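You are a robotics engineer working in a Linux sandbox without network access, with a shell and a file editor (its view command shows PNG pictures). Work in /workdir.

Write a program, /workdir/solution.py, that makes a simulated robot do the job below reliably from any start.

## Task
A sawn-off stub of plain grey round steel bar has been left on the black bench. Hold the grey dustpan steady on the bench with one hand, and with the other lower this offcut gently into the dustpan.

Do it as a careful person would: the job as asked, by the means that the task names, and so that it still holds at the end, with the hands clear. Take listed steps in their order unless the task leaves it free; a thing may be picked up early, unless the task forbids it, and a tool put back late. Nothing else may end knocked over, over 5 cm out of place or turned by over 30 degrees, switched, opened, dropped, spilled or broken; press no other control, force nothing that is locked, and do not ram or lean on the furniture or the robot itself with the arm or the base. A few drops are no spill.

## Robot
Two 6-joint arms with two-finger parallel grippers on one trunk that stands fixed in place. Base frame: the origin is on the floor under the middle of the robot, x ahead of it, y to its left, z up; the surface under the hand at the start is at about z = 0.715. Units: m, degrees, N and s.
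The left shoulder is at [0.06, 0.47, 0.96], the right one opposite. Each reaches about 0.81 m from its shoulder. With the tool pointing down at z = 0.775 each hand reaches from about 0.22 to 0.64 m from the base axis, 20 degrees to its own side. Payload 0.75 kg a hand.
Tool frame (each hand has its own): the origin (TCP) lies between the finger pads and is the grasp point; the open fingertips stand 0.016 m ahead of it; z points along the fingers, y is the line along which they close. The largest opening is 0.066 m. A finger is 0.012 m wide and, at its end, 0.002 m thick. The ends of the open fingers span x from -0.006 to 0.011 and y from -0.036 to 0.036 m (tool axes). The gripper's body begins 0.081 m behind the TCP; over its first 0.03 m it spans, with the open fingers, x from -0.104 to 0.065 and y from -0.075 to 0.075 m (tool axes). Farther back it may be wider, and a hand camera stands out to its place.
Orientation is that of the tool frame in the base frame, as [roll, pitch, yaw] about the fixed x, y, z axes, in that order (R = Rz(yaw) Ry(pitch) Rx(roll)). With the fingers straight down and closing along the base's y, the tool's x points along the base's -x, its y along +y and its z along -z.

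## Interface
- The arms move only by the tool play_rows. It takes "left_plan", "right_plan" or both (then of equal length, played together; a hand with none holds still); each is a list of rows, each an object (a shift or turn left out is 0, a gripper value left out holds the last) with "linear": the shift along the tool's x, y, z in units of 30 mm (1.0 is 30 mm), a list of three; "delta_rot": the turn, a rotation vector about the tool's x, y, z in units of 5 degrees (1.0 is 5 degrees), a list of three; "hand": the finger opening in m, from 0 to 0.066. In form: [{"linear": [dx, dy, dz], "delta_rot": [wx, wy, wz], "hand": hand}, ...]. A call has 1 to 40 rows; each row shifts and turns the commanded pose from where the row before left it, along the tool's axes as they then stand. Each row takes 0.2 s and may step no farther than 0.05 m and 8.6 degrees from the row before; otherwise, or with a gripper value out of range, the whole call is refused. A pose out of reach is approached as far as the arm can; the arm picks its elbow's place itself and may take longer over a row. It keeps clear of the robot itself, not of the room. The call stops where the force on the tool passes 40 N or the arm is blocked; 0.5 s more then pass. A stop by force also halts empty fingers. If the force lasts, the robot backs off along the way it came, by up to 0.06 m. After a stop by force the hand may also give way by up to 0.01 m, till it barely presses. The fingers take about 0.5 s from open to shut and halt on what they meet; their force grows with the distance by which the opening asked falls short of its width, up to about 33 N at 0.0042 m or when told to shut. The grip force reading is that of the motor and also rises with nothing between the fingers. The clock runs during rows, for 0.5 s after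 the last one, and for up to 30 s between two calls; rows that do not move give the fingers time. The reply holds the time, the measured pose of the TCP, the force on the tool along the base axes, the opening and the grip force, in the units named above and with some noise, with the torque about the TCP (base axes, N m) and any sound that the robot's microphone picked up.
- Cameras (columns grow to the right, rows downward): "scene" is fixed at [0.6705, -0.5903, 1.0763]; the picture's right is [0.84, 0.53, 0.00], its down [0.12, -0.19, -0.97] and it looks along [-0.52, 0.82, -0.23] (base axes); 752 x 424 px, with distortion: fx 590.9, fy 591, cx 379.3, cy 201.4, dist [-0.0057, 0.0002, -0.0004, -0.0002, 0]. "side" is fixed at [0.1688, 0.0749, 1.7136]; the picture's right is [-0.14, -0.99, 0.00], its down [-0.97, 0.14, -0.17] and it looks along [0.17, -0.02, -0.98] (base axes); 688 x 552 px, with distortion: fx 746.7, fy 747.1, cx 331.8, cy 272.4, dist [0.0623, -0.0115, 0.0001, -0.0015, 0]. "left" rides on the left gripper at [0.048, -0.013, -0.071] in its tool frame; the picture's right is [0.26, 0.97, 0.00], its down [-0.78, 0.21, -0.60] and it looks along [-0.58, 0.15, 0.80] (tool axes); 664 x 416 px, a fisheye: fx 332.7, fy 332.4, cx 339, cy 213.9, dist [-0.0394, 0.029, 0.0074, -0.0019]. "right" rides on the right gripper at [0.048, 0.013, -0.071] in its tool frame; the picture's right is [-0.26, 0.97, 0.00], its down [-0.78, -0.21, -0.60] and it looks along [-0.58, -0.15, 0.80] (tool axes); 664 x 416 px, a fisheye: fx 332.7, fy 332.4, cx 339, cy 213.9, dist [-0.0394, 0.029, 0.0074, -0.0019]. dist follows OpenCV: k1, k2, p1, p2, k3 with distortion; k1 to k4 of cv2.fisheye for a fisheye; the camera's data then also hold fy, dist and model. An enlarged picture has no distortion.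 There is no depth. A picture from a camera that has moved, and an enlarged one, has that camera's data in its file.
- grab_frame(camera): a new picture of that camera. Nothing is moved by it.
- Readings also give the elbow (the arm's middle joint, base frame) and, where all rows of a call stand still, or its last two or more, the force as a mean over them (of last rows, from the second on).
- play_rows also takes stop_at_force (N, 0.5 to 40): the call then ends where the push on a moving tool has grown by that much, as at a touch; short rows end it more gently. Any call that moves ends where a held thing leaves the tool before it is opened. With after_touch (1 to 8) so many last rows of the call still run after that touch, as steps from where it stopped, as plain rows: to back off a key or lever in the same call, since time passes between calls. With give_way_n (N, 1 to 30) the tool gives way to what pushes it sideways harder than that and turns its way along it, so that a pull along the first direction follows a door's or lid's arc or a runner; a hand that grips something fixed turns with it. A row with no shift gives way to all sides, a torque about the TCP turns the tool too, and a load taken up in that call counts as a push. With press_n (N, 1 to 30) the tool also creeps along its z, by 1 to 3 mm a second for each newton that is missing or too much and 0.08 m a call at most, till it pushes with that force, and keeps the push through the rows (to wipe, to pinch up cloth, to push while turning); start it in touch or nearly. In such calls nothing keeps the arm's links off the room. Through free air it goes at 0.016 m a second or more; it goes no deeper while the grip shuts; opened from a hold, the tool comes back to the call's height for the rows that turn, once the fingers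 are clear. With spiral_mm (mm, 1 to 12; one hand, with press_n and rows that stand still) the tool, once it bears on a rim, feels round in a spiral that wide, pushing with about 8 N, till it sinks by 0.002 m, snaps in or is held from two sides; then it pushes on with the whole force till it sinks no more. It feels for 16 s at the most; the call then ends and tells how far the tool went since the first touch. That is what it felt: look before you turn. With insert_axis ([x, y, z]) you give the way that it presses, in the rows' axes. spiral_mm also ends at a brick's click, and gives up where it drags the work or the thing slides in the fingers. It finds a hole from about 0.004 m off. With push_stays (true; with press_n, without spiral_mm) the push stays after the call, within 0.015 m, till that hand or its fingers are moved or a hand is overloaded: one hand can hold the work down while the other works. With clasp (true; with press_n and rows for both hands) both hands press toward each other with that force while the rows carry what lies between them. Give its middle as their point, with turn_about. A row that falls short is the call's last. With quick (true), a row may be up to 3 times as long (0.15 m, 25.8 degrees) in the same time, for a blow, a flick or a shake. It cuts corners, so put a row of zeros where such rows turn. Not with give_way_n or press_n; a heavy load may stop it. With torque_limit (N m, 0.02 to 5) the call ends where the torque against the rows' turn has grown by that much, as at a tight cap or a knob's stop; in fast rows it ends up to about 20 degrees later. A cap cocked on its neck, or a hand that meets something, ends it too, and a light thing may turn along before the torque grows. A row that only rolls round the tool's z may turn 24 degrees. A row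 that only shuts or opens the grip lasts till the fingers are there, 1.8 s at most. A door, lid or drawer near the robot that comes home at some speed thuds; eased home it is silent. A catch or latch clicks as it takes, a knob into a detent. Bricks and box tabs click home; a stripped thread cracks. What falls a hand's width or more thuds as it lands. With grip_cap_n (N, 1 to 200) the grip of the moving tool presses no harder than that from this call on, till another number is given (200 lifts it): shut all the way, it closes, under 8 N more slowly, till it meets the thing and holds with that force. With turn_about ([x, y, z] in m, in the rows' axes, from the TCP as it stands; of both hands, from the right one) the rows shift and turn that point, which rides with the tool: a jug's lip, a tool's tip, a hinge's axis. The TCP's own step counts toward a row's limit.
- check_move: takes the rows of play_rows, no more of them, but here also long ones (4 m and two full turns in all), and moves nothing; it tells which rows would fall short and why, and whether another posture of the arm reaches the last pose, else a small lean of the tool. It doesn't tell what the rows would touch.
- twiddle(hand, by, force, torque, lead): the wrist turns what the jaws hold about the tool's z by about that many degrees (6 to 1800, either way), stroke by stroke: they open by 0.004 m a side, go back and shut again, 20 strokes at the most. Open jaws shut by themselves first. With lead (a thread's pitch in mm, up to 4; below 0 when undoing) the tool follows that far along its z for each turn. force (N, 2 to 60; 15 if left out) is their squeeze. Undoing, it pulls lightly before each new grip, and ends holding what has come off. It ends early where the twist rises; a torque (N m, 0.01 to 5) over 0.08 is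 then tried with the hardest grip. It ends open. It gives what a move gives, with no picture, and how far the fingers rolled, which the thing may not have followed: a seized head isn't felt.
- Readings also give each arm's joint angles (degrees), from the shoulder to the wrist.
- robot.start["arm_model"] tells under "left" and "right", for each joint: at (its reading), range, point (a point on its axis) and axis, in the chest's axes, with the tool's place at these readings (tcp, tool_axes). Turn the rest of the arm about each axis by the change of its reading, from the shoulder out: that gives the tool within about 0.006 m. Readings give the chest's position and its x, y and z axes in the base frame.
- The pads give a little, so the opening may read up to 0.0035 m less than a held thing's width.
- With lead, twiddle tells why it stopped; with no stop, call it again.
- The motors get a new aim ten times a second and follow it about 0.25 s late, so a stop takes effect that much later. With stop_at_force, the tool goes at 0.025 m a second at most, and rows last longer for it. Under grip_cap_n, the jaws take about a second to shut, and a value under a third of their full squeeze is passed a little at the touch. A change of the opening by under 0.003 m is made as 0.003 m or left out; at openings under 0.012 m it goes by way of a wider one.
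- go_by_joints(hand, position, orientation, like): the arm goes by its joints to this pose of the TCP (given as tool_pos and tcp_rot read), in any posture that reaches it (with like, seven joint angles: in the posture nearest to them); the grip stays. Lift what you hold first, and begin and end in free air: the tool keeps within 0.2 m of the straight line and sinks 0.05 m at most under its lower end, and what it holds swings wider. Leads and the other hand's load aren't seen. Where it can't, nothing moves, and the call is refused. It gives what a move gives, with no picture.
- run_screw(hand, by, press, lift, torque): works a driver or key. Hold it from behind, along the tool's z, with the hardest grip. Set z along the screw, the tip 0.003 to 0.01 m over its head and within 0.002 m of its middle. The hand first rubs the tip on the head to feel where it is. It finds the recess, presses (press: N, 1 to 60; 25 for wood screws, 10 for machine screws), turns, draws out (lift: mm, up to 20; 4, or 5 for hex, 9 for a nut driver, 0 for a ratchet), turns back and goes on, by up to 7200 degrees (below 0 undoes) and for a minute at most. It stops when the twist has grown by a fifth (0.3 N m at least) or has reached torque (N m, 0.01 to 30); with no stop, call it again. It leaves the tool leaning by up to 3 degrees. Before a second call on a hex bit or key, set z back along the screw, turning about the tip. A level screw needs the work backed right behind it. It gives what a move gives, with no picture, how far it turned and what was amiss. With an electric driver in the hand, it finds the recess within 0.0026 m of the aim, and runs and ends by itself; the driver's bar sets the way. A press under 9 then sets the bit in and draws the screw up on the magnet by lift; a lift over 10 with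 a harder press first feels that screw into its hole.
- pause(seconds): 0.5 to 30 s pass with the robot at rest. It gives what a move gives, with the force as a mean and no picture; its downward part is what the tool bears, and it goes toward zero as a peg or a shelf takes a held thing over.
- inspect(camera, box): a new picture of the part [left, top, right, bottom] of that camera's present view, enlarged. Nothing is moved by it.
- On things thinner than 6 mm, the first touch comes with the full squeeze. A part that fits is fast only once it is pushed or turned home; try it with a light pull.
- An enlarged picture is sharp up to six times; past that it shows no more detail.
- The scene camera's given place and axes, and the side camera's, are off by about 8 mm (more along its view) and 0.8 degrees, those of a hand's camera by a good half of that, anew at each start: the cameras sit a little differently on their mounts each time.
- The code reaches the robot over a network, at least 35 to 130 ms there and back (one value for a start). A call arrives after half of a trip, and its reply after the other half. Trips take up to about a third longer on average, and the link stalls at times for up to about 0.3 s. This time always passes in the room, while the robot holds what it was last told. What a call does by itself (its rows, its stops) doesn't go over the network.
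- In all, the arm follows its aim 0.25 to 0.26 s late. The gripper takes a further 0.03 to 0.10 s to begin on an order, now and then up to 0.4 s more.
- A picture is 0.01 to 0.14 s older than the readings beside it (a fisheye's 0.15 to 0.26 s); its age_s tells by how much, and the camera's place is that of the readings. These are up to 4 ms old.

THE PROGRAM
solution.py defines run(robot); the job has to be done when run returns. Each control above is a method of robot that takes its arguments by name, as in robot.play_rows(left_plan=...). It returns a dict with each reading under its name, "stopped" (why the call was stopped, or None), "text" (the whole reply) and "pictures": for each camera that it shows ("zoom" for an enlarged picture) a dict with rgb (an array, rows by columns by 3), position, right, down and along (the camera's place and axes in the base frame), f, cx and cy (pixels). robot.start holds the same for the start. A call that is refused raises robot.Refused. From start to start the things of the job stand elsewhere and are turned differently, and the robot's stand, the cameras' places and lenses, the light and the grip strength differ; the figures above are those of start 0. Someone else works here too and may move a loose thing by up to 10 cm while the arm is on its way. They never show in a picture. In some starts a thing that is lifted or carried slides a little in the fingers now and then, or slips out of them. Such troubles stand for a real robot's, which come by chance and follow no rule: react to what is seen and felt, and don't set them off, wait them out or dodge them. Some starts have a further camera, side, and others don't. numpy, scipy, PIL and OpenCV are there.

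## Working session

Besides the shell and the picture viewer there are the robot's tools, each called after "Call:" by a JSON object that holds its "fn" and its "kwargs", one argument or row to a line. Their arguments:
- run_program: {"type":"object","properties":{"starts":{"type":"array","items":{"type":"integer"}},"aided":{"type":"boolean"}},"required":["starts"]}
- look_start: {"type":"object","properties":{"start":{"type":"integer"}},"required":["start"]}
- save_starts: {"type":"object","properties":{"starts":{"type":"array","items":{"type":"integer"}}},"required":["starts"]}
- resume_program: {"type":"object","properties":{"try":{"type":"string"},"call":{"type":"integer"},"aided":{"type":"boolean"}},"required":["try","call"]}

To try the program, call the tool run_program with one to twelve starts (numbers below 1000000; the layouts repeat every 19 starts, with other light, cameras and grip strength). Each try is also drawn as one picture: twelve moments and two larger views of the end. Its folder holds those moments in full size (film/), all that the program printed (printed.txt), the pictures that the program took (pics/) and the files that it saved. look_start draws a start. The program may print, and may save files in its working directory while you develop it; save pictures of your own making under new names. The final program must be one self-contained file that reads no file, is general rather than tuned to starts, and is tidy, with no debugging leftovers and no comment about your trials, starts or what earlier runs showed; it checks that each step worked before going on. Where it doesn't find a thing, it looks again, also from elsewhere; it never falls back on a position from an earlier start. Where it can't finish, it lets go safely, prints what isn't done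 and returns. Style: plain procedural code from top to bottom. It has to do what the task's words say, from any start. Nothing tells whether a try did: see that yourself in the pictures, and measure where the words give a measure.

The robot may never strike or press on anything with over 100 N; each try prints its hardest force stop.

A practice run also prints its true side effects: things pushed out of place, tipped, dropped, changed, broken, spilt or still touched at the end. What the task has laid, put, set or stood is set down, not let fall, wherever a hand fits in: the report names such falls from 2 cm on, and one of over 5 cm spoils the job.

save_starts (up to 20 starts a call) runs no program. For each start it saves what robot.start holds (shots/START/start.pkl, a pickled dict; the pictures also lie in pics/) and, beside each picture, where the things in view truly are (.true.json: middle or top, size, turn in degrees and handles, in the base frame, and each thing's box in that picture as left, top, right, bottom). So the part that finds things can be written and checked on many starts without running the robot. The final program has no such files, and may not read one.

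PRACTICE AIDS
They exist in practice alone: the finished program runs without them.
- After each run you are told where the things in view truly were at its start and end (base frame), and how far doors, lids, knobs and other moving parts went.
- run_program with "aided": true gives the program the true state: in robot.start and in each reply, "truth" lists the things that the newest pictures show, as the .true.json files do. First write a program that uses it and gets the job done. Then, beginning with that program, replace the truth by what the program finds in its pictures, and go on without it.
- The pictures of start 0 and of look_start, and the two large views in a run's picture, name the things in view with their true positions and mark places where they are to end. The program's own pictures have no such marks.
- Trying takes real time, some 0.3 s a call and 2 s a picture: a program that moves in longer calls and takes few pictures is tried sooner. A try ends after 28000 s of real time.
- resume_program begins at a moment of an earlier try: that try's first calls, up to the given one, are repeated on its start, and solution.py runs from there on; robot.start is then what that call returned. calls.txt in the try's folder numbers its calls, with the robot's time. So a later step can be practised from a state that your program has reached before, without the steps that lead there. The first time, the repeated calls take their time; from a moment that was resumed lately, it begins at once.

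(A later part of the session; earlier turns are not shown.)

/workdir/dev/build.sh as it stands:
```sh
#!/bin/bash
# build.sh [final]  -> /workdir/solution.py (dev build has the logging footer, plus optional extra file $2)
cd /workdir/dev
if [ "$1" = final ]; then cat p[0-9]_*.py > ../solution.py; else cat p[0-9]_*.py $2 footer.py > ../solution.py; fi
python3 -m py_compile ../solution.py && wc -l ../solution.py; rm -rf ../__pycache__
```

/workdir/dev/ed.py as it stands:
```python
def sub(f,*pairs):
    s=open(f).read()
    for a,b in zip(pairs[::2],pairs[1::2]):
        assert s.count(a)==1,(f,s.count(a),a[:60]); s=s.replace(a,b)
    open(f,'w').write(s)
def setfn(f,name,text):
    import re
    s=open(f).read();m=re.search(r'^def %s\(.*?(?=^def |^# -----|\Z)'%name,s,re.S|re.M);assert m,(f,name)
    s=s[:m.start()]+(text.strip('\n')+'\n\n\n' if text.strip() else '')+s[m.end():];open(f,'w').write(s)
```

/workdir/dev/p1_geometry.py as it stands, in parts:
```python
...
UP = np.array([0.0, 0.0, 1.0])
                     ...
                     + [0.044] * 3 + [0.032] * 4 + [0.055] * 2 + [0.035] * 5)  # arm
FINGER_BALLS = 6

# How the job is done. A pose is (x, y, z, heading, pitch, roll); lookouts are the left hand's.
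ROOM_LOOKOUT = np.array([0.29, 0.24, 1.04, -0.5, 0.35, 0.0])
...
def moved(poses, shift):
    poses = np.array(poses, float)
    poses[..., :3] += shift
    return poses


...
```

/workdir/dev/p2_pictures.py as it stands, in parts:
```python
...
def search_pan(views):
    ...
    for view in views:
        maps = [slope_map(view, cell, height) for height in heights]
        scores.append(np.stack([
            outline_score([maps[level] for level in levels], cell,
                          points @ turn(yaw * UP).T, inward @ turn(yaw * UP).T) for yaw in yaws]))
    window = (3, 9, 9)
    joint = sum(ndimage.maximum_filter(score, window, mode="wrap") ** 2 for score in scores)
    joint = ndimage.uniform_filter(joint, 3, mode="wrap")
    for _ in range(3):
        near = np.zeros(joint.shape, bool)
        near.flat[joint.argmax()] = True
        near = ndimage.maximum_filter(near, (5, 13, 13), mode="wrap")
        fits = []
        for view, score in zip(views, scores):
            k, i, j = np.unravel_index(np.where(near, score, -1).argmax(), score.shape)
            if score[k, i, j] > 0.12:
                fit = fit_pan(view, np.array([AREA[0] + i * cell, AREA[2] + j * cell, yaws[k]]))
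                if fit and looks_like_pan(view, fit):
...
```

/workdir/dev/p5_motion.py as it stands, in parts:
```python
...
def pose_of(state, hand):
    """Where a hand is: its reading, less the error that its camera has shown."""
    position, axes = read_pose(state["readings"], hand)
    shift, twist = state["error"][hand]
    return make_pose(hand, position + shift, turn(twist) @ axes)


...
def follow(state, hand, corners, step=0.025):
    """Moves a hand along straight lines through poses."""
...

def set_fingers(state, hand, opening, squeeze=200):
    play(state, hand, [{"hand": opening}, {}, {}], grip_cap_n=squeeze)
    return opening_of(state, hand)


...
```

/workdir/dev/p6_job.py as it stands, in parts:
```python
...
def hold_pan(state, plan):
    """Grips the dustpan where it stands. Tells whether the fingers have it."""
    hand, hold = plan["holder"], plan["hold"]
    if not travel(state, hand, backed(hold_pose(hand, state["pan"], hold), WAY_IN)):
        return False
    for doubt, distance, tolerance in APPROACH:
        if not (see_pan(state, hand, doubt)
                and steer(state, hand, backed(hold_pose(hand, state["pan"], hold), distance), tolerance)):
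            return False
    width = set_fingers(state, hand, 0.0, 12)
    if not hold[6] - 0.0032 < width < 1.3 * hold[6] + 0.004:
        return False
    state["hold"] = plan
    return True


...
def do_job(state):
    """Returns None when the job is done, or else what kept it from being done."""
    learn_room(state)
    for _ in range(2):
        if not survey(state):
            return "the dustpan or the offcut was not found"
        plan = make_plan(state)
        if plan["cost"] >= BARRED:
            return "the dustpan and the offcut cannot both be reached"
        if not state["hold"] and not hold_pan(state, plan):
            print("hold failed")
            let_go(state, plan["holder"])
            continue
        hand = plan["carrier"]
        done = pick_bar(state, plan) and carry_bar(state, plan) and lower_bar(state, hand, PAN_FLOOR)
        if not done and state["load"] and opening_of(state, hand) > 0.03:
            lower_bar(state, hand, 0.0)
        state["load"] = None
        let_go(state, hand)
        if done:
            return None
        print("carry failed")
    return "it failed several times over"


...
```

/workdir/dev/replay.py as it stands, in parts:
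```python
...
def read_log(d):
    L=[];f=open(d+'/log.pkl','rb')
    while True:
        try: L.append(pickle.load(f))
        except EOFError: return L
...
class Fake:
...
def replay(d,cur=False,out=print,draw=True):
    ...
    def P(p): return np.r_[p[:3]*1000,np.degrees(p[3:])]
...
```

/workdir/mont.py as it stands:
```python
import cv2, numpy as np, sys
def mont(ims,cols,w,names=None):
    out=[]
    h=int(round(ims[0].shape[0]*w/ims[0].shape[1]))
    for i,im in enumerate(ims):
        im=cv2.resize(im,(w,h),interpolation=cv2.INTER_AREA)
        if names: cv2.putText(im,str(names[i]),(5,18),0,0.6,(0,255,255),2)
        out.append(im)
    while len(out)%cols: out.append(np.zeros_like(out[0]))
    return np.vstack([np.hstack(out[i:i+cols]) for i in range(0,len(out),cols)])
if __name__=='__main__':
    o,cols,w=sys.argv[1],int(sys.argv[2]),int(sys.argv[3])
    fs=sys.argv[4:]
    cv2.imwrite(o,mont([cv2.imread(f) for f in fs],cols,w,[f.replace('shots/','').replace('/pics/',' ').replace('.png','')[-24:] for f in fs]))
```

```bash
cd /workdir/dev; LO=12 python3 replay.py 007_start7 | cut -c1-200 | grep -v "search_pan\|travel"
```

```text
12 search_bar 1.3s (False,) (array([ 326.2, -289.8,  745. ]), array([0., 0., 1.]), np.float64(0.61)) | T bar 339,-281 t0 z0 pan 374,157 y-84 t0 z0,64
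12 SURVEY True t 16.6
12 plan 1.2s cost 0.52 right hold [-110.5    0.    47.7  180.     0.     0. ] pick [90. 25.  0.] spot [ 55. -20.  44.] 61
14   fit_pan left d [-1.9  3.7 -0.4] rise 1.9 tilt [1.3 0.1] m 0.90 s 0.32 | T bar 339,-281 t0 z0 pan 374,157 y-84 t0 z0,64
16  steer left True [364.4 269.5 817.7  94.5   0.    0. ] miss [-0.7  0.6  1.5  0.3 -0.1 -0.2]
17   fit_pan left d [-0.5 -1.3 -0.1] rise -1.3 tilt [0.5 0.5] m 0.85 s 0.29 | T bar 339,-281 t0 z0 pan 374,157 y-84 t0 z0,64
19  steer left True [364.1 268.3 767.7  94.4   0.    0. ] miss [ 1.  -1.6  0.8 -0.1 -0.2 -0.3]
20   fit_pan left d [ 0.9 -0.9  0.2] rise -1.6 tilt [0.6 0.1] m 0.80 s 0.22 | T bar 339,-281 t0 z0 pan 374,157 y-84 t0 z0,64
26  steer left True [364.5 267.3 767.7  94.6   0.    0. ] miss [ 0.8 -0.1  1.1 -0.  -0.2 -0.2]
27 fingers left (0.0, 12) 0.0218 11.4
27 HOLD_PAN True t 43.2
29   fit_pan right d [-10.6   0.4   1.4] rise 3.9 tilt [ 0.3 -1.5] m 0.88 s 0.89 | T bar 339,-281 t0 z0 pan 375,156 y-85 t0 z0,65
29   fit_bar right d [ 6.5 11.2 -3.1] axis [-0.2 -0.3] m 0.94 s 1.00 z 741.9 | T bar 339,-281 t0 z0 pan 375,156 y-85 t0 z0,65
30  steer right True [ 332.7 -298.2  806.5   90.    25.     0. ] miss [ 1.3  0.6  0.7  0.  -0.  -0.3]
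31   fit_pan right d [-12.2   4.4   1.2] rise -2.1 tilt [-0.5  0.4] m 0.80 s 0.79 | T bar 270,-344 t0 z0 pan 375,156 y-85 t0 z0,65
31   fit_bar right None | T bar 270,-344 t0 z0 pan 375,156 y-85 t0 z0,65
31 PICK_BAR False t 52.0
32 PRINT carry failed
36 search_bar 1.0s (False,) (array([ 252.2, -353.7,  745. ]), array([0., 0., 1.]), np.float64(0.42)) | T bar 270,-344 t0 z0 pan 375,156 y-85 t0 z0,66
36 SURVEY True t 60.3
36 plan 0.5s cost 0.72 right hold [-110.5    0.    47.7  180.     0.     0. ] pick [130.  25.   0.] spot [ 55. -40.  44.] 81
38   fit_pan right d [-15.1   1.2   0.9] rise 2.0 tilt [ 1.5 -0.6] m 0.94 s 0.18 | T bar 270,-344 t0 z0 pan 376,156 y-85 t1 z0,67
38   fit_bar right d [ 4.9 11.7 -4.2] axis [0.9 1.3] m 0.95 s 1.00 z 740.8 | T bar 270,-344 t0 z0 pan 376,156 y-85 t1 z0,67
40  steer right True [ 269.8 -357.   806.5  130.    25.     0. ] miss [ 0.2 -0.3 -0.4 -0.3 -0.1  0.1]
41   fit_pan right d [-16.1   5.6   0.7] rise 0.6 tilt [ 0.7 -0.5] m 0.95 s 0.09 | T bar 270,-344 t0 z0 pan 376,156 y-85 t1 z0,67
41   fit_bar right d [0.9 3.  1.9] axis [1.  0.9] m 0.89 s 1.00 z 746.9 | T bar 270,-344 t0 z0 pan 376,156 y-85 t1 z0,67
42  steer right True [ 257.1 -337.8  761.2  130.    25.     0. ] miss [-1.2 -0.8 -1.1  0.1  0.   0.2]
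43   fit_pan right None
43   fit_bar right d [0.8 2.4 1. ] axis [1.  0.2] m 0.80 s 0.99 z 746.0 | T bar 270,-344 t0 z0 pan 376,156 y-85 t1 z0,68
44  steer right True [ 257.9 -335.4  761.2  130.    25.     0. ] miss [ 1.   0.9  0.5  0.2 -0.2 -0.3]
45 fingers right (0.0,) 0.0444 31.4
45 PICK_BAR True t 79.4
47  steer right True [ 251.2 -337.4  789.3  130.    25.7    2. ] miss [ 0.   0.2 -0.   0.1  0.1 -0. ]
48   fit_bar right d [0.4 0.2 0.1] axis [2.7 1. ] m 0.89 s 0.61 z 773.9 | T bar 263,-345 t2 z28 pan 376,156 y-85 t1 z0,68
48   fit_pan right d [-16.1   5.8   0.2] rise 1.2 tilt [ 0.8 -0.4] m 0.70 s 0.14 | T bar 263,-345 t2 z28 pan 376,156 y-85 t1 z0,68
48  load True [ 8.  -0.4 13.3] [-23.9  -0.7] foot 27.7 inpan [ 480.6 -161.2] err [-9.5  6.5  3.4  0.3  0.1  0.9]
49  steer right True [ 272.2 -229.8  789.   118.1   25.     0.7] miss [ 0.   0.  -6.7  0.   0.   0. ]
50   fit_bar right d [-0.1 -0.2 -0.9] axis [1.4 0.3] m 0.86 s 0.68 z 779.4 | T bar 285,-239 t0 z34 pan 376,156 y-85 t1 z0,68
50   fit_pan right d [-14.7   9.5   0.9] rise 1.1 tilt [ 0.3 -0.6] m 0.89 s 0.24 | T bar 285,-239 t0 z34 pan 376,156 y-85 t1 z0,68
50  load True [ 8.5 -0.2 14.1] [-23.9  -0.7] foot 35.1 inpan [ 383.8 -123.5] err [-0.9 -1.6  4.5  0.6 -0.5  0. ]
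51  steer right True [ 301.9 -127.8  789.8  104.8   24.4    0.4] miss [0.  0.  2.9 0.  0.  0. ]
52   fit_bar right d [ 0.3  0.3 -0. ] axis [1.  0.6] m 0.84 s 0.66 z 770.5 | T bar 307,-131 t1 z23 pan 376,156 y-85 t1 z0,68
52   fit_pan right d [ 0.   1.6 -1.2] rise -0.7 tilt [-0.5  0.3] m 0.63 s 0.27 | T bar 307,-131 t1 z23 pan 376,156 y-85 t1 z0,68
52  load True [ 8.3 -0.5 14.2] [-24.   -0.7] foot 24.2 inpan [279.4 -88.2] err [ 4.9 -4.6  3.8  0.1 -0.2  1.2]
53  steer right True [323.  -23.2 789.9  94.4  24.2   0.4] miss [0.  0.  2.9 0.  0.  0. ]
54   fit_bar right d [ 0.2  0.2 -0. ] axis [1.  0.8] m 0.79 s 0.66 z 770.6 | T bar 322,-24 t1 z23 pan 376,156 y-85 t1 z0,69
54   fit_pan right d [ 1.8 -0.3  1.4] rise -2.9 tilt [-0.2 -0.4] m 0.72 s 0.44 | T bar 322,-24 t1 z23 pan 376,156 y-85 t1 z0,69
54  load True [ 8.1 -0.7 14.3] [-24.1  -0.6] foot 22.3 inpan [171.1 -70.2] err [-1.2 -2.9  0.9 -0.2 -0.6 -0.2]
55  steer right True [336.1  74.8 789.6  83.3  24.3  -0.2] miss [0.  0.  2.9 0.  0.  0. ]
56   fit_bar right d [ 0.2  0.2 -0.2] axis [0.5 0.4] m 0.83 s 0.66 z 770.1 | T bar 341,73 t1 z25 pan 376,156 y-85 t1 z0,69
56   fit_pan right d [-1.   0.3 -0.5] rise -1.6 tilt [-0.1  0.5] m 0.94 s 0.30 | T bar 341,73 t1 z25 pan 376,156 y-85 t1 z0,69
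56  load True [ 8.  -0.9 14.6] [-24.   -0.6] foot 23.1 inpan [ 77.2 -41.8] err [ 0.4 -3.5 -0.7 -0.2 -0.1  0.3]
57  steer right True [339.2  96.9 789.9  81.4  24.6   0.3] miss [ 0.   0.  -0.6  0.   0.   0. ]
58   fit_bar right d [-0.3  0.1  0.3] axis [0.8 0. ] m 0.83 s 0.63 z 774.2 | T bar 343,96 t1 z30 pan 376,156 y-85 t1 z0,69
58   fit_pan right d [-0.3 -0.4  0. ] rise -1.1 tilt [ 0.  -0.1] m 0.96 s 0.29 | T bar 343,96 t1 z30 pan 376,156 y-85 t1 z0,69
58  load True [ 7.8 -0.6 14.4] [-24.   -0.5] foot 27.8 inpan [ 54.1 -38.5] err [ 0.6 -3.1 -1.8 -0.2 -0.2  0.2]
58 CARRY_BAR True t 98.9
59    low foot 23.0 F [-6.4, -12.45, -1.11]
60    low foot 18.0 F [-9.37, -18.31, -1.07]
61    low foot 14.0 F [-12.65, -23.94, -1.12]
62    low foot 12.0 F [-13.15, -23.34, -0.74]
63    low foot 10.2 F [-13.11, -23.21, -0.54]
64    low foot 9.1 F [-9.28, -16.89, -0.63]
65    low foot 9.2 F [-4.37, -7.62, -0.85]
66    low foot 7.0 F [-6.5, -11.05, -0.49]
67    low foot 5.8 F [-3.23, -4.71, -0.63]
68    low foot 3.6 F [-7.64, -12.73, 0.5]
69    low foot 3.2 F [-7.3, -13.56, 1.38]
70    low foot 3.2 F [-8.03, -14.52, 2.73]
71    low foot 3.4 F [-11.86, -21.57, 5.01]
71 LOWER_BAR True t 114.6
72 fingers right (0.066,) 0.066 0.0
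74 fingers left (0.066,) 0.0658 0.0
81 PRINT Done.
```

View /workdir/v/b.jpg

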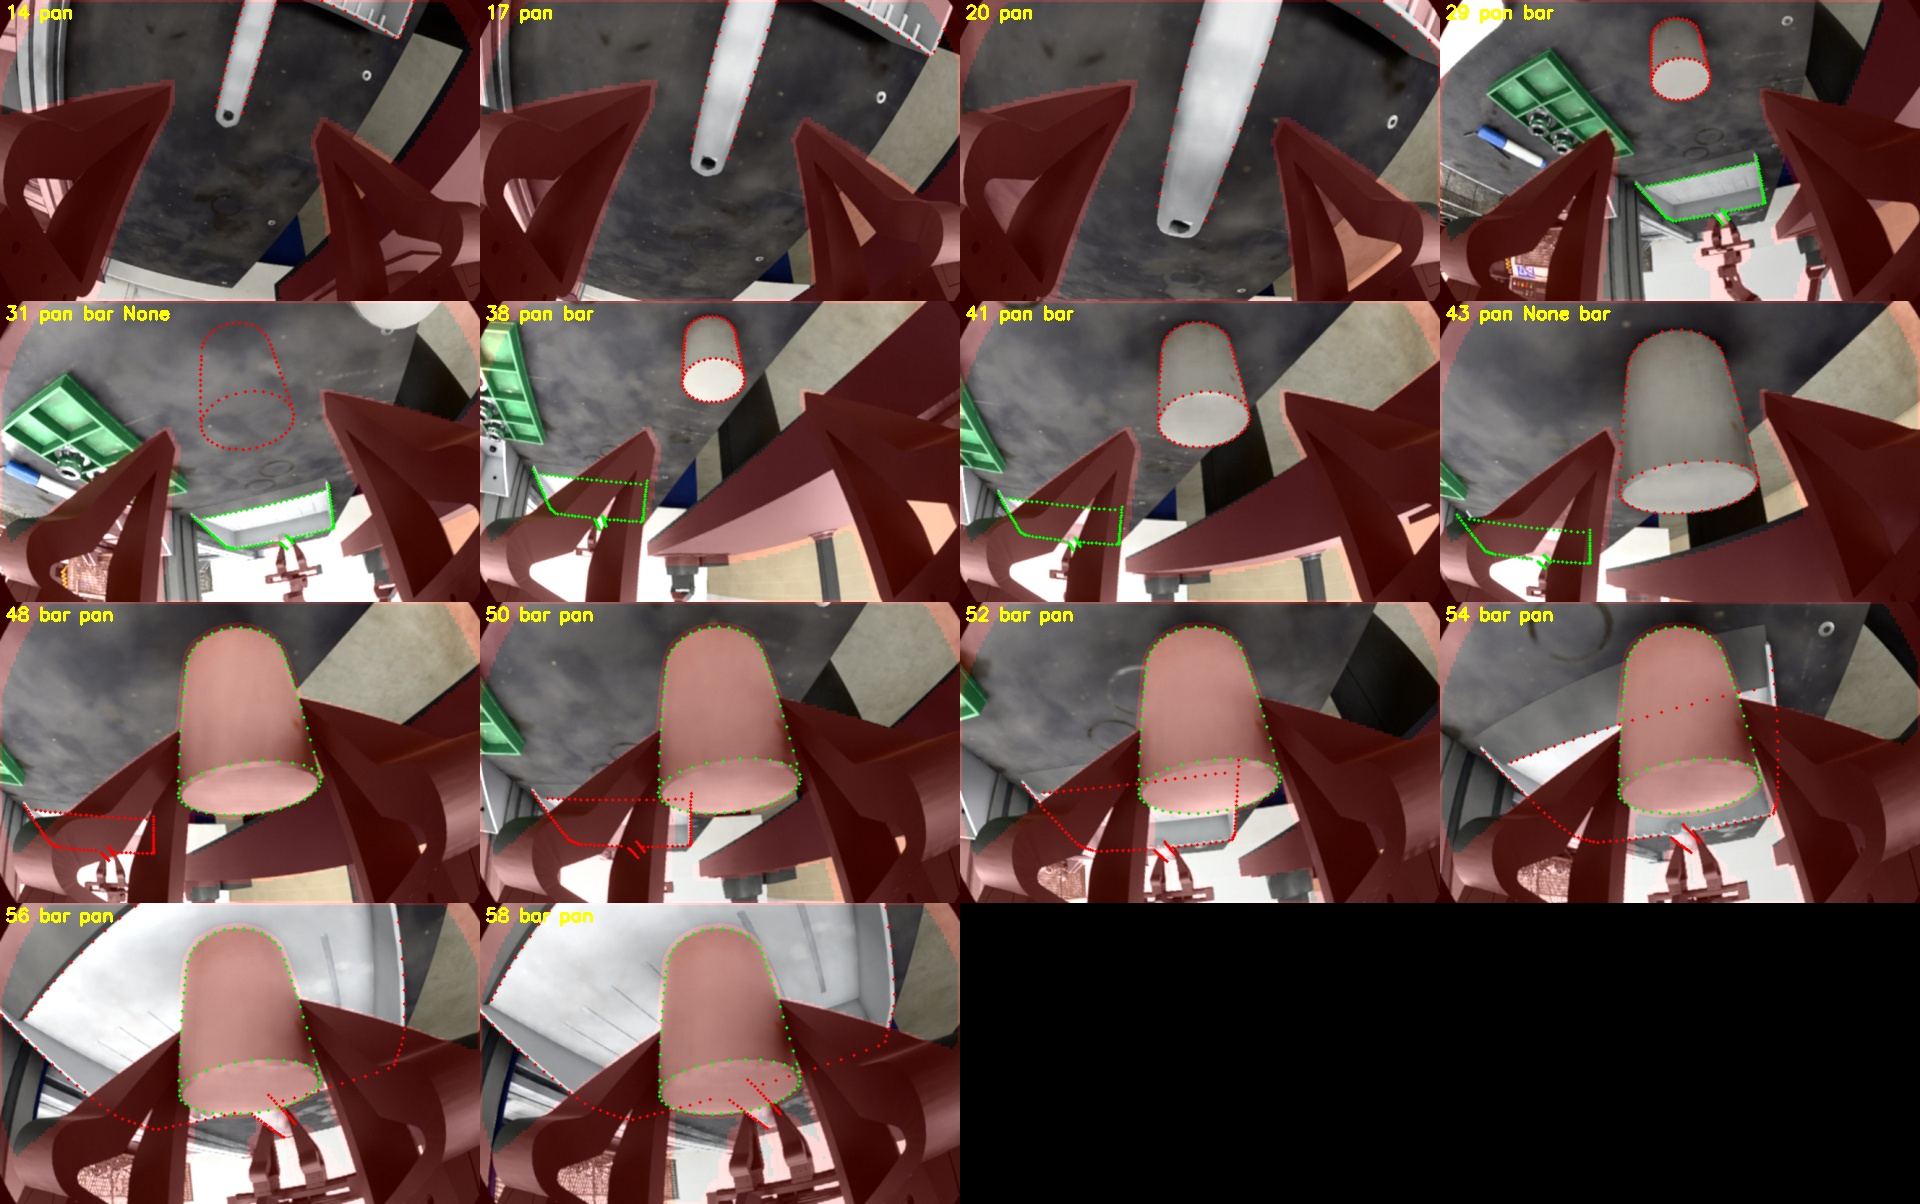

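View /workdir/runs/007_start7/film.png

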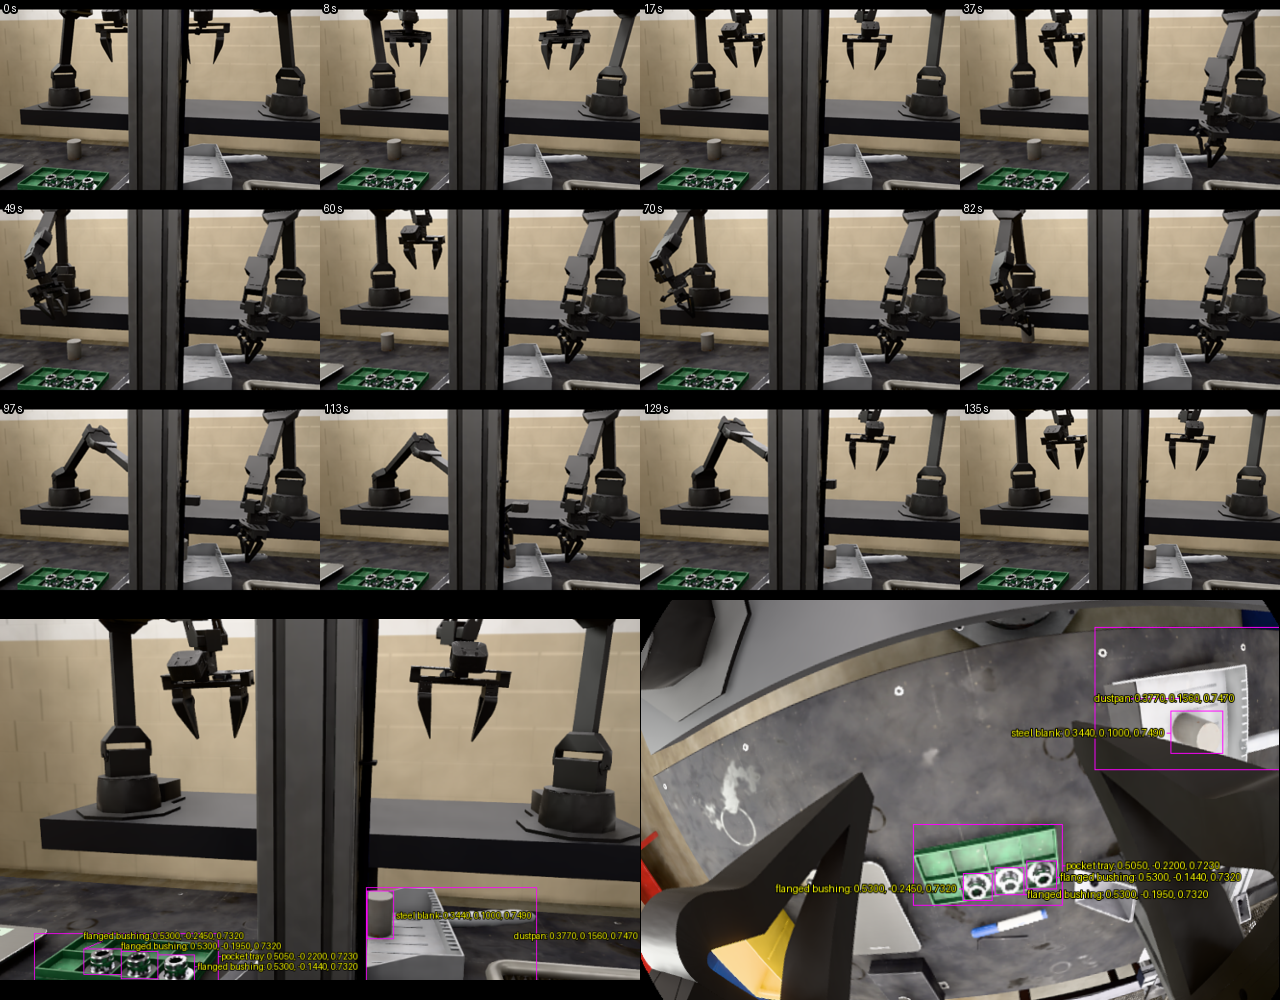

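```bash
cd /workdir/dev; cat > drift.py <<'EOF'
from replay import *
from scipy.spatial.transform import Rotation as Rot
for d in sorted(glob.glob('/workdir/runs/'+sys.argv[1])):
    L=read_log(d);r=L[0][2];h='left';p=np.array(r[h+'_tool_pos']);R=Rot.from_euler('xyz',r[h+'_tcp_rot'],degrees=True);held=False;n=0
    print(d);T=None
    for i,(name,k,r) in enumerate(L[1:],1):
        for t in r.get('truth',[]):
            if t['name']=='dustpan': T=t
        if name!='play_rows': continue
        for row in k.get(h+'_plan',[]):
            p=p+R.apply(row.get('linear',[0,0,0]))*.03;R=R*Rot.from_rotvec(np.radians(row.get('delta_rot',[0,0,0]))*5)
        m=np.array(r[h+'_tool_pos']);M=Rot.from_euler('xyz',r[h+'_tcp_rot'],degrees=True)
        n+=1
        if m[2]<.8 and (h+'_plan' in k or n%6==0): print(i,r['clock'],'*' if h+'_plan' in k else ' ',m*1000,'lag',(p-m)*1000,np.degrees((R*M.inv()).as_rotvec()),'F',r.get(h+'_mean force'),r[h+'_gripper_width'],T['tilt'],T['foot_top_z'],T['centre'][2])
EOF
python3 drift.py '007*'
```

```text
/workdir/runs/007_start0
17 31.7 * [268.8 262.7 764.9] lag [-1.5 -0.3 -3.7] [ 0.2  0.3 -0.4] F [-5.65, 6.0, 7.4] 0.066 0 [0.715, 0.779] 0.747
18 32.8 * [271.7 260.5 765.4] lag [-0.7  0.1 -2.7] [0.3 0.3 0.1] F [-8.0, 4.67, 5.64] 0.066 0 [0.715, 0.779] 0.747
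20 34.2 * [272.7 261.2 765.2] lag [-2.5  0.4 -0.8] [ 0.3  0.2 -0.1] F [4.86, -1.28, -2.06] 0.066 0 [0.715, 0.779] 0.747
21 35.4 * [271.1 261.7 764.8] lag [-2.6  0.1  1.6] [-0.1 -0.2 -0.2] F [7.4, -3.58, -6.58] 0.066 0 [0.715, 0.779] 0.747
22 36.5 * [270.2 262.1 764.7] lag [-1.9 -0.5  4. ] [-0.4 -0.5  0.1] F [7.36, -6.01, -11.14] 0.066 0 [0.715, 0.779] 0.747
23 37.7 * [269.7 261.6 767.2] lag [-0.7 -0.6  3.9] [-0.2 -0.7 -0. ] F [8.95, -5.37, -9.47] 0.066 0 [0.715, 0.779] 0.747
24 42.1 * [269.7 261.9 767.9] lag [-0.7 -0.9  3.2] [-0.2 -0.3  0.2] F [5.73, -4.31, -5.78] 0.0254 0 [0.715, 0.779] 0.747
32 55.9   [268.8 261.9 768.6] lag [ 0.2 -0.9  2.5] [-0.5 -0.4  0.2] F [3.83, -0.99, -0.1] 0.0251 0 [0.715, 0.78] 0.747
38 64.3   [268.8 261.8 769.1] lag [ 0.2 -0.8  2. ] [-0.4 -0.3  0.2] F [2.72, -2.02, -0.03] 0.0251 0 [0.715, 0.781] 0.748
47 78.8   [269.5 261.2 770. ] lag [-0.5 -0.2  1.1] [-0.3 -0.   0.2] F [0.67, -0.73, -3.19] 0.0251 1 [0.715, 0.782] 0.748
54 86.5   [269.9 261.1 770.3] lag [-0.9 -0.1  0.8] [-0.3 -0.   0.2] F [-0.25, -0.4, -3.59] 0.0251 1 [0.715, 0.782] 0.749
60 93.5   [270.4 261.3 770.3] lag [-1.4 -0.3  0.8] [-0.2  0.   0.2] F [0.48, -0.08, -3.49] 0.0254 0 [0.715, 0.781] 0.748
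63 99.7 * [270.2 261.7 770.2] lag [-1.2 -0.7  0.9] [-0.4 -0.   0.2] F [1.92, -0.2, -3.24] 0.0654 0 [0.715, 0.779] 0.747
/workdir/runs/007_start1
15 30.2 * [258.6 232.5 778.7] lag [-1.4 -0.9 -3.2] [ 0.   0.2 -0.1] F [-5.39, 5.1, 6.94] 0.0659 0 [0.715, 0.779] 0.747
16 31.4 * [261.1 229.9 779.7] lag [-1.3 -0.9 -2.6] [-0.1  0.1 -0.1] F [-7.86, 6.06, 5.22] 0.0659 0 [0.715, 0.779] 0.747
18 33.9 * [253.5 205.3 738.4] lag [-2.1 -1.2 -4.1] [ 0.1  0.5 -0.4] F [-6.04, 6.86, 8.0] 0.0659 0 [0.715, 0.779] 0.747
20 35.3 * [254.  204.7 736.1] lag [-3.4 -1.  -3.3] [-0.1  0.7 -0.3] F [-8.1, 6.92, 6.83] 0.0659 0 [0.715, 0.779] 0.747
21 36.5 * [253.9 204.4 736.1] lag [-4.6 -0.6 -2.6] [-0.3  0.9 -0.3] F [-1.52, 1.9, 3.44] 0.0659 0 [0.715, 0.779] 0.747
22 37.7 * [253.1 203.6 736.2] lag [-5.1  0.6 -1.9] [-0.4  1.1 -0.1] F [1.27, -0.02, 2.19] 0.0659 0 [0.715, 0.779] 0.747
23 41.7 * [252.6 203.6 736.2] lag [-4.6  0.6 -1.9] [-0.3  0.9 -0.1] F [-0.6, -0.51, 1.81] 0.0029 0 [0.715, 0.779] 0.747
32 59.0   [252.5 203.6 736.2] lag [-4.5  0.6 -1.9] [-0.3  0.7 -0.1] F [-0.48, 0.25, 2.26] 0.0029 0 [0.715, 0.779] 0.747
43 77.2   [252.5 203.6 736.2] lag [-4.5  0.6 -1.9] [-0.3  0.7 -0.1] F [-0.01, 0.23, 2.05] 0.0029 0 [0.715, 0.779] 0.747
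49 86.0   [252.4 203.6 736.2] lag [-4.4  0.6 -1.9] [-0.3  0.7 -0.1] F [-0.24, -0.05, 2.11] 0.0029 0 [0.715, 0.779] 0.747
55 93.2   [252.4 203.6 736.2] lag [-4.4  0.6 -1.9] [-0.2  0.7 -0.1] F [0.1, 0.24, 1.9] 0.0029 0 [0.715, 0.779] 0.747
60 103.0 * [252.3 203.7 736.1] lag [-4.3  0.5 -1.8] [-0.2  0.6 -0. ] F [-1.8, 0.11, 1.7] 0.0659 0 [0.715, 0.779] 0.747
/workdir/runs/007_start7
18 31.0 * [363.6 272.  767.9] lag [-3.9  5.  -5.6] [ 0.7  0.7 -0.2] F [2.93, -1.0, 6.05] 0.066 0 [0.715, 0.779] 0.747
19 32.2 * [361.3 271.9 765. ] lag [-2.9  3.5 -4.8] [ 0.5  0.4 -0.2] F [-4.24, 3.83, 3.92] 0.066 0 [0.715, 0.779] 0.747
21 33.5 * [361.3 270.5 765.1] lag [-1.5  2.2 -2.6] [ 0.3  0.  -0.2] F [-1.4, 1.53, 4.33] 0.066 0 [0.715, 0.779] 0.747
22 34.6 * [361.9 269.8 764.9] lag [-0.7  1.8 -0.1] [ 0.2 -0.2 -0.3] F [2.99, -0.87, 1.12] 0.066 0 [0.715, 0.779] 0.747
23 35.8 * [361.7 269.8 765. ] lag [0.3 1.3 2.2] [ 0.1 -0.4 -0.2] F [1.54, -0.17, -4.79] 0.066 0 [0.715, 0.779] 0.747
24 36.9 * [360.8 270.  765.3] lag [2.2 0.6 4.3] [-0.1 -0.8 -0.1] F [-1.93, 1.49, -5.87] 0.066 0 [0.715, 0.779] 0.747
25 38.1 * [361.6 269.6 766. ] lag [3.3 0.3 5.7] [-0.3 -1.1 -0.1] F [5.16, -2.87, -7.09] 0.066 0 [0.715, 0.779] 0.747
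26 39.2 * [361.9 269.4 766.2] lag [4.1 0.2 6.8] [-0.5 -1.3 -0.2] F [1.28, -1.78, -8.34] 0.066 0 [0.715, 0.779] 0.747
27 43.2 * [362.9 269.3 767.6] lag [3.1 0.3 5.4] [-0.3 -1.2  0.2] F [2.12, -1.93, -5.44] 0.0218 0 [0.715, 0.779] 0.747
30 52.0   [363.6 268.8 768.7] lag [2.4 0.8 4.3] [-0.1 -0.9  0.2] F [2.79, -1.99, -0.55] 0.0218 0 [0.715, 0.78] 0.748
42 76.2   [364.3 268.5 770.6] lag [1.7 1.1 2.4] [ 0.  -0.7  0.2] F [1.2, -1.22, -4.27] 0.0218 1 [0.715, 0.783] 0.749
51 89.6   [364.4 268.7 771.3] lag [1.6 0.9 1.7] [ 0.1 -0.7  0.2] F [0.72, -0.92, -3.36] 0.0218 1 [0.715, 0.783] 0.749
61 103.2   [365.  268.2 771.4] lag [1.  1.4 1.6] [ 0.1 -0.6  0.2] F [0.91, -0.78, -2.53] 0.0218 1 [0.715, 0.784] 0.749
67 110.0   [365.  268.1 771.6] lag [1.  1.5 1.4] [ 0.2 -0.6  0.2] F [0.83, -0.27, -2.61] 0.0218 1 [0.715, 0.784] 0.75
73 119.7   [365.  268.3 771.6] lag [1.  1.3 1.4] [ 0.2 -0.6  0.2] F [0.3, -0.08, -3.74] 0.0218 1 [0.715, 0.784] 0.75
74 121.7 * [365.5 268.4 771.9] lag [0.5 1.2 1.1] [ 0.2 -0.4  0.1] F [1.92, -1.13, -3.23] 0.0658 0 [0.715, 0.779] 0.747
```

```bash
cd /workdir/dev
python3 - <<'EOF'
from ed import *
sub('p5_motion.py','def set_fingers(','''def relax(state, hand):
    """Takes back the lift or push that friction holds up, after which the hand would creep."""
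    for _ in range(3):
        push = state["readings"][hand + "_mean force"][2] + 1.5
        follow(state, hand, [moved(pose_of(state, hand), np.clip(push, -8, 8) / STIFFNESS * UP)])


def set_fingers(''')
sub('p1_geometry.py','FINGER_BALLS = 6\n','FINGER_BALLS = 6\nSTIFFNESS = 2600.0  # of an arm, up and down, in N/m\n')
sub('p6_job.py','''    width = set_fingers(state, hand, 0.0, 12)''','''    relax(state, hand)
    width = set_fingers(state, hand, 0.0, 12)''','    for _ in range(2):\n        if not survey','    for _ in range(3):\n        if not survey')
EOF
./build.sh
cat > brief.py <<'EOF'
# brief.py 'GLOB' : one-line facts per logged (aided) try
from replay import *
import re
for d in sorted(glob.glob('/workdir/runs/'+sys.argv[1]),key=lambda d:(d.split('_')[0],int(re.findall(r'\d+',d)[-1]))):
    L=read_log(d);T={};pz=[];bz=[];bt=[];pt=[];P=[];W=[]
    for i,(n,k,r) in enumerate(L):
        if isinstance(r,str): print('REFUSED',r);continue
        for t in r.get('truth',[]):
            if t['name']=='dustpan': pz.append(t['centre'][2]);pt.append(t['tilt']);P.append(t['centre'][:2]+[t['yaw']])
            if t['name']=='steel blank': bz.append(t['foot_top_z'][0]);bt.append(t['tilt']);B=t['centre']
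        for h in('left','right'):
            if k.get(h+'_plan',[{}])[0].get('hand')==0: W.append('%s%.1f/%.0fN'%(h[0],r[h+'_gripper_width']*1000,r[h+'_grasp_force']))
        if r.get('stopped'): W.append('[%d %s]'%(i,r['stopped'].split(':')[1].split(';')[0]))
        s=[l for l in r.get('text','').split('\n') if re.search('sound|heard|thud|micro',l)]
        if s: W.append('[%d %s]'%(i,s))
    if not P: print(d.split('/')[-1],list(L[0][2]['pictures'])[3:],*W);continue
    a=np.radians(P[-1][2]);e=np.array(B[:2])-P[-1][:2];loc=np.array([e@[np.cos(a),np.sin(a)],e@[-np.sin(a),np.cos(a)]])*1000
    print(d.split('/')[-1],'' if 'side' in L[0][2]['pictures'] else 'NOSIDE','pan dz%.0f t%d'%((max(pz)-pz[0])*1000,max(pt)),(np.array(P[-1])-P[0])*[1000,1000,1],'bar zmax %.0f tmax %d end'%(max(bz)*1000-715,max(bt)),loc.round(),bt[-1],*W)
EOF
```

```text
1216 ../solution.py
```

Call:
{"fn": "run_program", "kwargs": {
  "starts": [2,3,4,5,6,8,9,10],
  "aided": true
}}

```text
start 2: the program ran to its end; ended at 112 s after 69 calls; force stops 0; side effects: none; picture: runs/008_start2/film.png
truly, at the start (base frame, m): dustpan middle [0.377, 0.148, 0.747], turned -164.0 degrees; steel blank middle [0.261, -0.292, 0.745], turned 109.0 degrees; flanged bushing middle [0.465, -0.144, 0.732], turned -90.0 degrees; flanged bushing middle [0.465, -0.195, 0.732], turned -50.0 degrees; pocket tray middle [0.44, -0.22, 0.723], turned -90.0 degrees; flanged bushing middle [0.465, -0.245, 0.732], turned -10.0 degrees
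truly, at the end (base frame, m): dustpan middle [0.377, 0.147, 0.747], turned -164.0 degrees; steel blank middle [0.336, 0.095, 0.749], turned 78.0 degrees; pocket tray middle [0.44, -0.22, 0.723], turned -90.0 degrees; flanged bushing middle [0.465, -0.195, 0.732], turned -50.0 degrees; flanged bushing middle [0.465, -0.144, 0.732], turned -90.0 degrees; flanged bushing middle [0.465, -0.245, 0.732], turned -10.0 degrees; marker pen middle [0.57, -0.21, 0.724], turned -82.0 degrees
truly, parts that move: bench scale tare button slides from 0 (shut) to 2 (open) mm: -0 at the start, -0 to -0 on the way, -0 at the end
Done.

start 3: the program ran to its end; ended at 111 s after 72 calls; force stops 0; side effects: none; picture: runs/008_start3/film.png
truly, at the start (base frame, m): dustpan middle [0.35, 0.123, 0.747], turned -143.0 degrees; steel blank middle [0.3, -0.229, 0.745], turned 78.0 degrees; flanged bushing middle [0.511, -0.144, 0.732], turned -90.0 degrees; pocket tray middle [0.486, -0.22, 0.723], turned -90.0 degrees; flanged bushing middle [0.511, -0.195, 0.732], turned -50.0 degrees; flanged bushing middle [0.511, -0.245, 0.732], turned -10.0 degrees
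truly, at the end (base frame, m): dustpan middle [0.35, 0.123, 0.747], turned -143.0 degrees; steel blank middle [0.303, 0.093, 0.749], turned 47.0 degrees; pocket tray middle [0.486, -0.22, 0.723], turned -90.0 degrees; flanged bushing middle [0.511, -0.195, 0.732], turned -50.0 degrees; flanged bushing middle [0.511, -0.144, 0.732], turned -90.0 degrees; flanged bushing middle [0.511, -0.245, 0.732], turned -10.0 degrees
truly, parts that move: bench scale tare button slides from 0 (shut) to 2 (open) mm: -0 at the start, -0 to -0 on the way, -0 at the end
Done.

start 4: the program ran to its end; ended at 102 s after 50 calls; force stops 0; side effects: none; picture: runs/008_start4/film.png
truly, at the start (base frame, m): dustpan middle [0.352, 0.231, 0.747], turned 176.0 degrees; steel blank middle [0.261, -0.244, 0.745], turned 40.0 degrees; flanged bushing middle [0.464, -0.094, 0.732], turned -90.0 degrees; flanged bushing middle [0.464, -0.145, 0.732], turned -50.0 degrees; pocket tray middle [0.439, -0.17, 0.723], turned -90.0 degrees; flanged bushing middle [0.464, -0.195, 0.732], turned -10.0 degrees; marker pen middle [0.569, -0.16, 0.724], turned -82.0 degrees; hex key middle [0.629, -0.18, 0.717], turned -102.0 degrees
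truly, at the end (base frame, m): dustpan middle [0.353, 0.231, 0.747], turned 177.0 degrees; steel blank middle [0.333, -0.218, 0.745], turned 37.0 degrees; pocket tray middle [0.439, -0.17, 0.723], turned -90.0 degrees; flanged bushing middle [0.464, -0.195, 0.732], turned -10.0 degrees; flanged bushing middle [0.464, -0.145, 0.732], turned -50.0 degrees; flanged bushing middle [0.464, -0.094, 0.732], turned -90.0 degrees; bench scale middle [0.494, -0.41, 0.724], turned -90.0 degrees; marker pen middle [0.569, -0.16, 0.724], turned -82.0 degrees
truly, parts that move: bench scale tare button slides from 0 (shut) to 2 (open) mm: -0 at the start, -0 to -0 on the way, -0 at the end
carry failed
carry failed
carry failed
Not done: it failed several times over

start 5: the program ran to its end; ended at 157 s after 90 calls; force stops 0; side effects: none; picture: runs/008_start5/film.png
truly, at the start (base frame, m): dustpan middle [0.318, 0.07, 0.747], turned 93.0 degrees; steel blank middle [0.327, -0.28, 0.745], turned -118.0 degrees; flanged bushing middle [0.545, -0.177, 0.732], turned -90.0 degrees; flanged bushing middle [0.545, -0.228, 0.732], turned -50.0 degrees; pocket tray middle [0.52, -0.253, 0.723], turned -90.0 degrees; flanged bushing middle [0.545, -0.278, 0.732], turned -10.0 degrees; marker pen middle [0.65, -0.243, 0.724], turned -82.0 degrees
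truly, at the end (base frame, m): dustpan middle [0.324, 0.067, 0.747], turned 95.0 degrees; steel blank middle [0.294, 0.094, 0.749], turned -147.0 degrees; pocket tray middle [0.52, -0.253, 0.723], turned -90.0 degrees; flanged bushing middle [0.545, -0.177, 0.732], turned -90.0 degrees; flanged bushing middle [0.545, -0.228, 0.732], turned -50.0 degrees; flanged bushing middle [0.545, -0.278, 0.732], turned -10.0 degrees
truly, parts that move: gauge lifting lever turns from 0 (shut) to 60 (open) degrees: 0 at the start, 0 to 0 on the way, 0 at the end
stopped in row 10 (right hand): the held thing left the tool
carry failed
Done.

start 6: the program ran to its end; ended at 131 s after 77 calls; force stops 0; side effects: none; picture: runs/008_start6/film.png
truly, at the start (base frame, m): dustpan middle [0.333, 0.083, 0.747], turned 68.0 degrees; steel blank middle [0.249, -0.179, 0.745], turned -58.0 degrees; flanged bushing middle [0.545, -0.179, 0.732], turned -90.0 degrees; flanged bushing middle [0.545, -0.23, 0.732], turned -50.0 degrees; pocket tray middle [0.52, -0.255, 0.723], turned -90.0 degrees; flanged bushing middle [0.545, -0.28, 0.732], turned -10.0 degrees; marker pen middle [0.65, -0.245, 0.724], turned -82.0 degrees
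truly, at the end (base frame, m): dustpan middle [0.334, 0.084, 0.747], turned 68.0 degrees; steel blank middle [0.361, 0.099, 0.749], turned -126.0 degrees; pocket tray middle [0.52, -0.255, 0.723], turned -90.0 degrees; flanged bushing middle [0.545, -0.179, 0.732], turned -90.0 degrees; flanged bushing middle [0.545, -0.23, 0.732], turned -50.0 degrees; flanged bushing middle [0.545, -0.28, 0.732], turned -10.0 degrees
truly, parts that move: bench scale tare button slides from 0 (shut) to 2 (open) mm: -0 at the start, -0 to -0 on the way, -0 at the end; gauge lifting lever turns from 0 (shut) to 60 (open) degrees: 0 at the start, 0 to 0 on the way, 0 at the end
carry failed
Not done: the dustpan or the offcut was not found

start 8: the program ran to its end; ended at 122 s after 76 calls; force stops 0; side effects: none; picture: runs/008_start8/film.png
truly, at the start (base frame, m): dustpan middle [0.366, 0.185, 0.747], turned -68.0 degrees; steel blank middle [0.232, -0.153, 0.745], turned 79.0 degrees; flanged bushing middle [0.465, -0.194, 0.732], turned -90.0 degrees; flanged bushing middle [0.465, -0.245, 0.732], turned -50.0 degrees; pocket tray middle [0.44, -0.27, 0.723], turned -90.0 degrees; flanged bushing middle [0.465, -0.295, 0.732], turned -10.0 degrees; marker pen middle [0.57, -0.26, 0.724], turned -82.0 degrees
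truly, at the end (base frame, m): dustpan middle [0.37, 0.184, 0.747], turned -69.0 degrees; steel blank middle [0.354, 0.12, 0.749], turned 19.0 degrees; pocket tray middle [0.44, -0.27, 0.723], turned -90.0 degrees; flanged bushing middle [0.465, -0.194, 0.732], turned -90.0 degrees; flanged bushing middle [0.465, -0.245, 0.732], turned -50.0 degrees; flanged bushing middle [0.465, -0.295, 0.732], turned -10.0 degrees; marker pen middle [0.57, -0.26, 0.724], turned -82.0 degrees
truly, parts that move: bench scale tare button slides from 0 (shut) to 2 (open) mm: -0 at the start, -0 to -0 on the way, -0 at the end
Done.

start 9: the program ran to its end; ended at 116 s after 69 calls; force stops 0; side effects: none; picture: runs/008_start9/film.png
truly, at the start (base frame, m): dustpan middle [0.41, 0.216, 0.747], turned -97.0 degrees; steel blank middle [0.307, -0.156, 0.745], turned 56.0 degrees; flanged bushing middle [0.491, -0.094, 0.732], turned -90.0 degrees; flanged bushing middle [0.491, -0.145, 0.732], turned -50.0 degrees; pocket tray middle [0.466, -0.17, 0.723], turned -90.0 degrees; flanged bushing middle [0.491, -0.195, 0.732], turned -10.0 degrees; marker pen middle [0.596, -0.16, 0.724], turned -82.0 degrees; hex key middle [0.656, -0.18, 0.717], turned -102.0 degrees; flanged bushing middle [0.805, 0.317, 0.799], turned -71.0 degrees; drip mat middle [0.705, 0.492, 0.718], its own corners [[0.649, 0.612, 0.72], [0.651, 0.371, 0.718], [0.762, 0.374, 0.718], [0.757, 0.612, 0.72]], 98% lying open
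truly, at the end (base frame, m): dustpan middle [0.415, 0.216, 0.747], turned -98.0 degrees; steel blank middle [0.367, 0.151, 0.749], turned 22.0 degrees; pocket tray middle [0.466, -0.17, 0.723], turned -90.0 degrees; flanged bushing middle [0.491, -0.195, 0.732], turned -10.0 degrees; flanged bushing middle [0.491, -0.145, 0.732], turned -50.0 degrees; flanged bushing middle [0.491, -0.094, 0.732], turned -90.0 degrees; bench scale tare button middle [0.435, -0.465, 0.734], slid to -0.0 (shut 0.0, open 0.002)
truly, parts that move: bench scale tare button slides from 0 (shut) to 2 (open) mm: -0 at the start, -0 to -0 on the way, -0 at the end
Done.

start 10: the program ran to its end; ended at 132 s after 77 calls; force stops 0; side effects: none; picture: runs/008_start10/film.png
truly, at the start (base frame, m): dustpan middle [0.382, 0.124, 0.747], turned 113.0 degrees; steel blank middle [0.307, -0.176, 0.745], turned 81.0 degrees; flanged bushing middle [0.479, -0.144, 0.732], turned -90.0 degrees; flanged bushing middle [0.479, -0.195, 0.732], turned -50.0 degrees; pocket tray middle [0.454, -0.22, 0.723], turned -90.0 degrees; flanged bushing middle [0.479, -0.245, 0.732], turned -10.0 degrees; marker pen middle [0.584, -0.21, 0.724], turned -82.0 degrees; hex key middle [0.644, -0.23, 0.717], turned -102.0 degrees
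truly, at the end (base frame, m): dustpan middle [0.39, 0.123, 0.747], turned 115.0 degrees; steel blank middle [0.319, 0.139, 0.749], turned 54.0 degrees; pocket tray middle [0.454, -0.22, 0.723], turned -90.0 degrees; flanged bushing middle [0.479, -0.195, 0.732], turned -50.0 degrees; flanged bushing middle [0.479, -0.245, 0.732], turned -10.0 degrees; flanged bushing middle [0.479, -0.144, 0.732], turned -90.0 degrees
truly, parts that move: bench scale tare button slides from 0 (shut) to 2 (open) mm: -0 at the start, -0 to -0 on the way, -0 at the end
Done.
```

```bash
cd /workdir/dev; python3 brief.py '008*'
```

```text
008_start2  pan dz0 t0 [ 0. -1.  0.] bar zmax 37 tmax 2 end [54. 39.] 0 l25.2/10N r44.1/27N
008_start3  pan dz0 t0 [0. 0. 0.] bar zmax 38 tmax 2 end [56. -4.] 0 l25.1/10N r44.5/33N
008_start4  pan dz0 t0 [1. 0. 1.] bar zmax 0 tmax 0 end [ -4. 449.] 0 l25.5/9N
008_start5  pan dz0 t0 [ 6. -3.  2.] bar zmax 63 tmax 2 end [30. 28.] 1 l2.8/14N r44.5/33N [40  the held thing left the tool] r44.2/33N
008_start6  pan dz0 t0 [1. 1. 0.] bar zmax 50 tmax 1 end [ 24. -19.] 1 l2.7/12N r44.0/25N
008_start8  pan dz1 t0 [ 4. -1. -1.] bar zmax 43 tmax 1 end [ 54. -38.] 0 l21.8/12N r44.4/25N
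008_start9  pan dz0 t0 [ 5.  0. -1.] bar zmax 39 tmax 3 end [ 71. -38.] 1 l22.0/10N r43.8/32N
008_start10  pan dz0 t0 [ 8. -1.  2.] bar zmax 59 tmax 2 end [45. 58.] 0 l2.8/14N r44.0/33N
```

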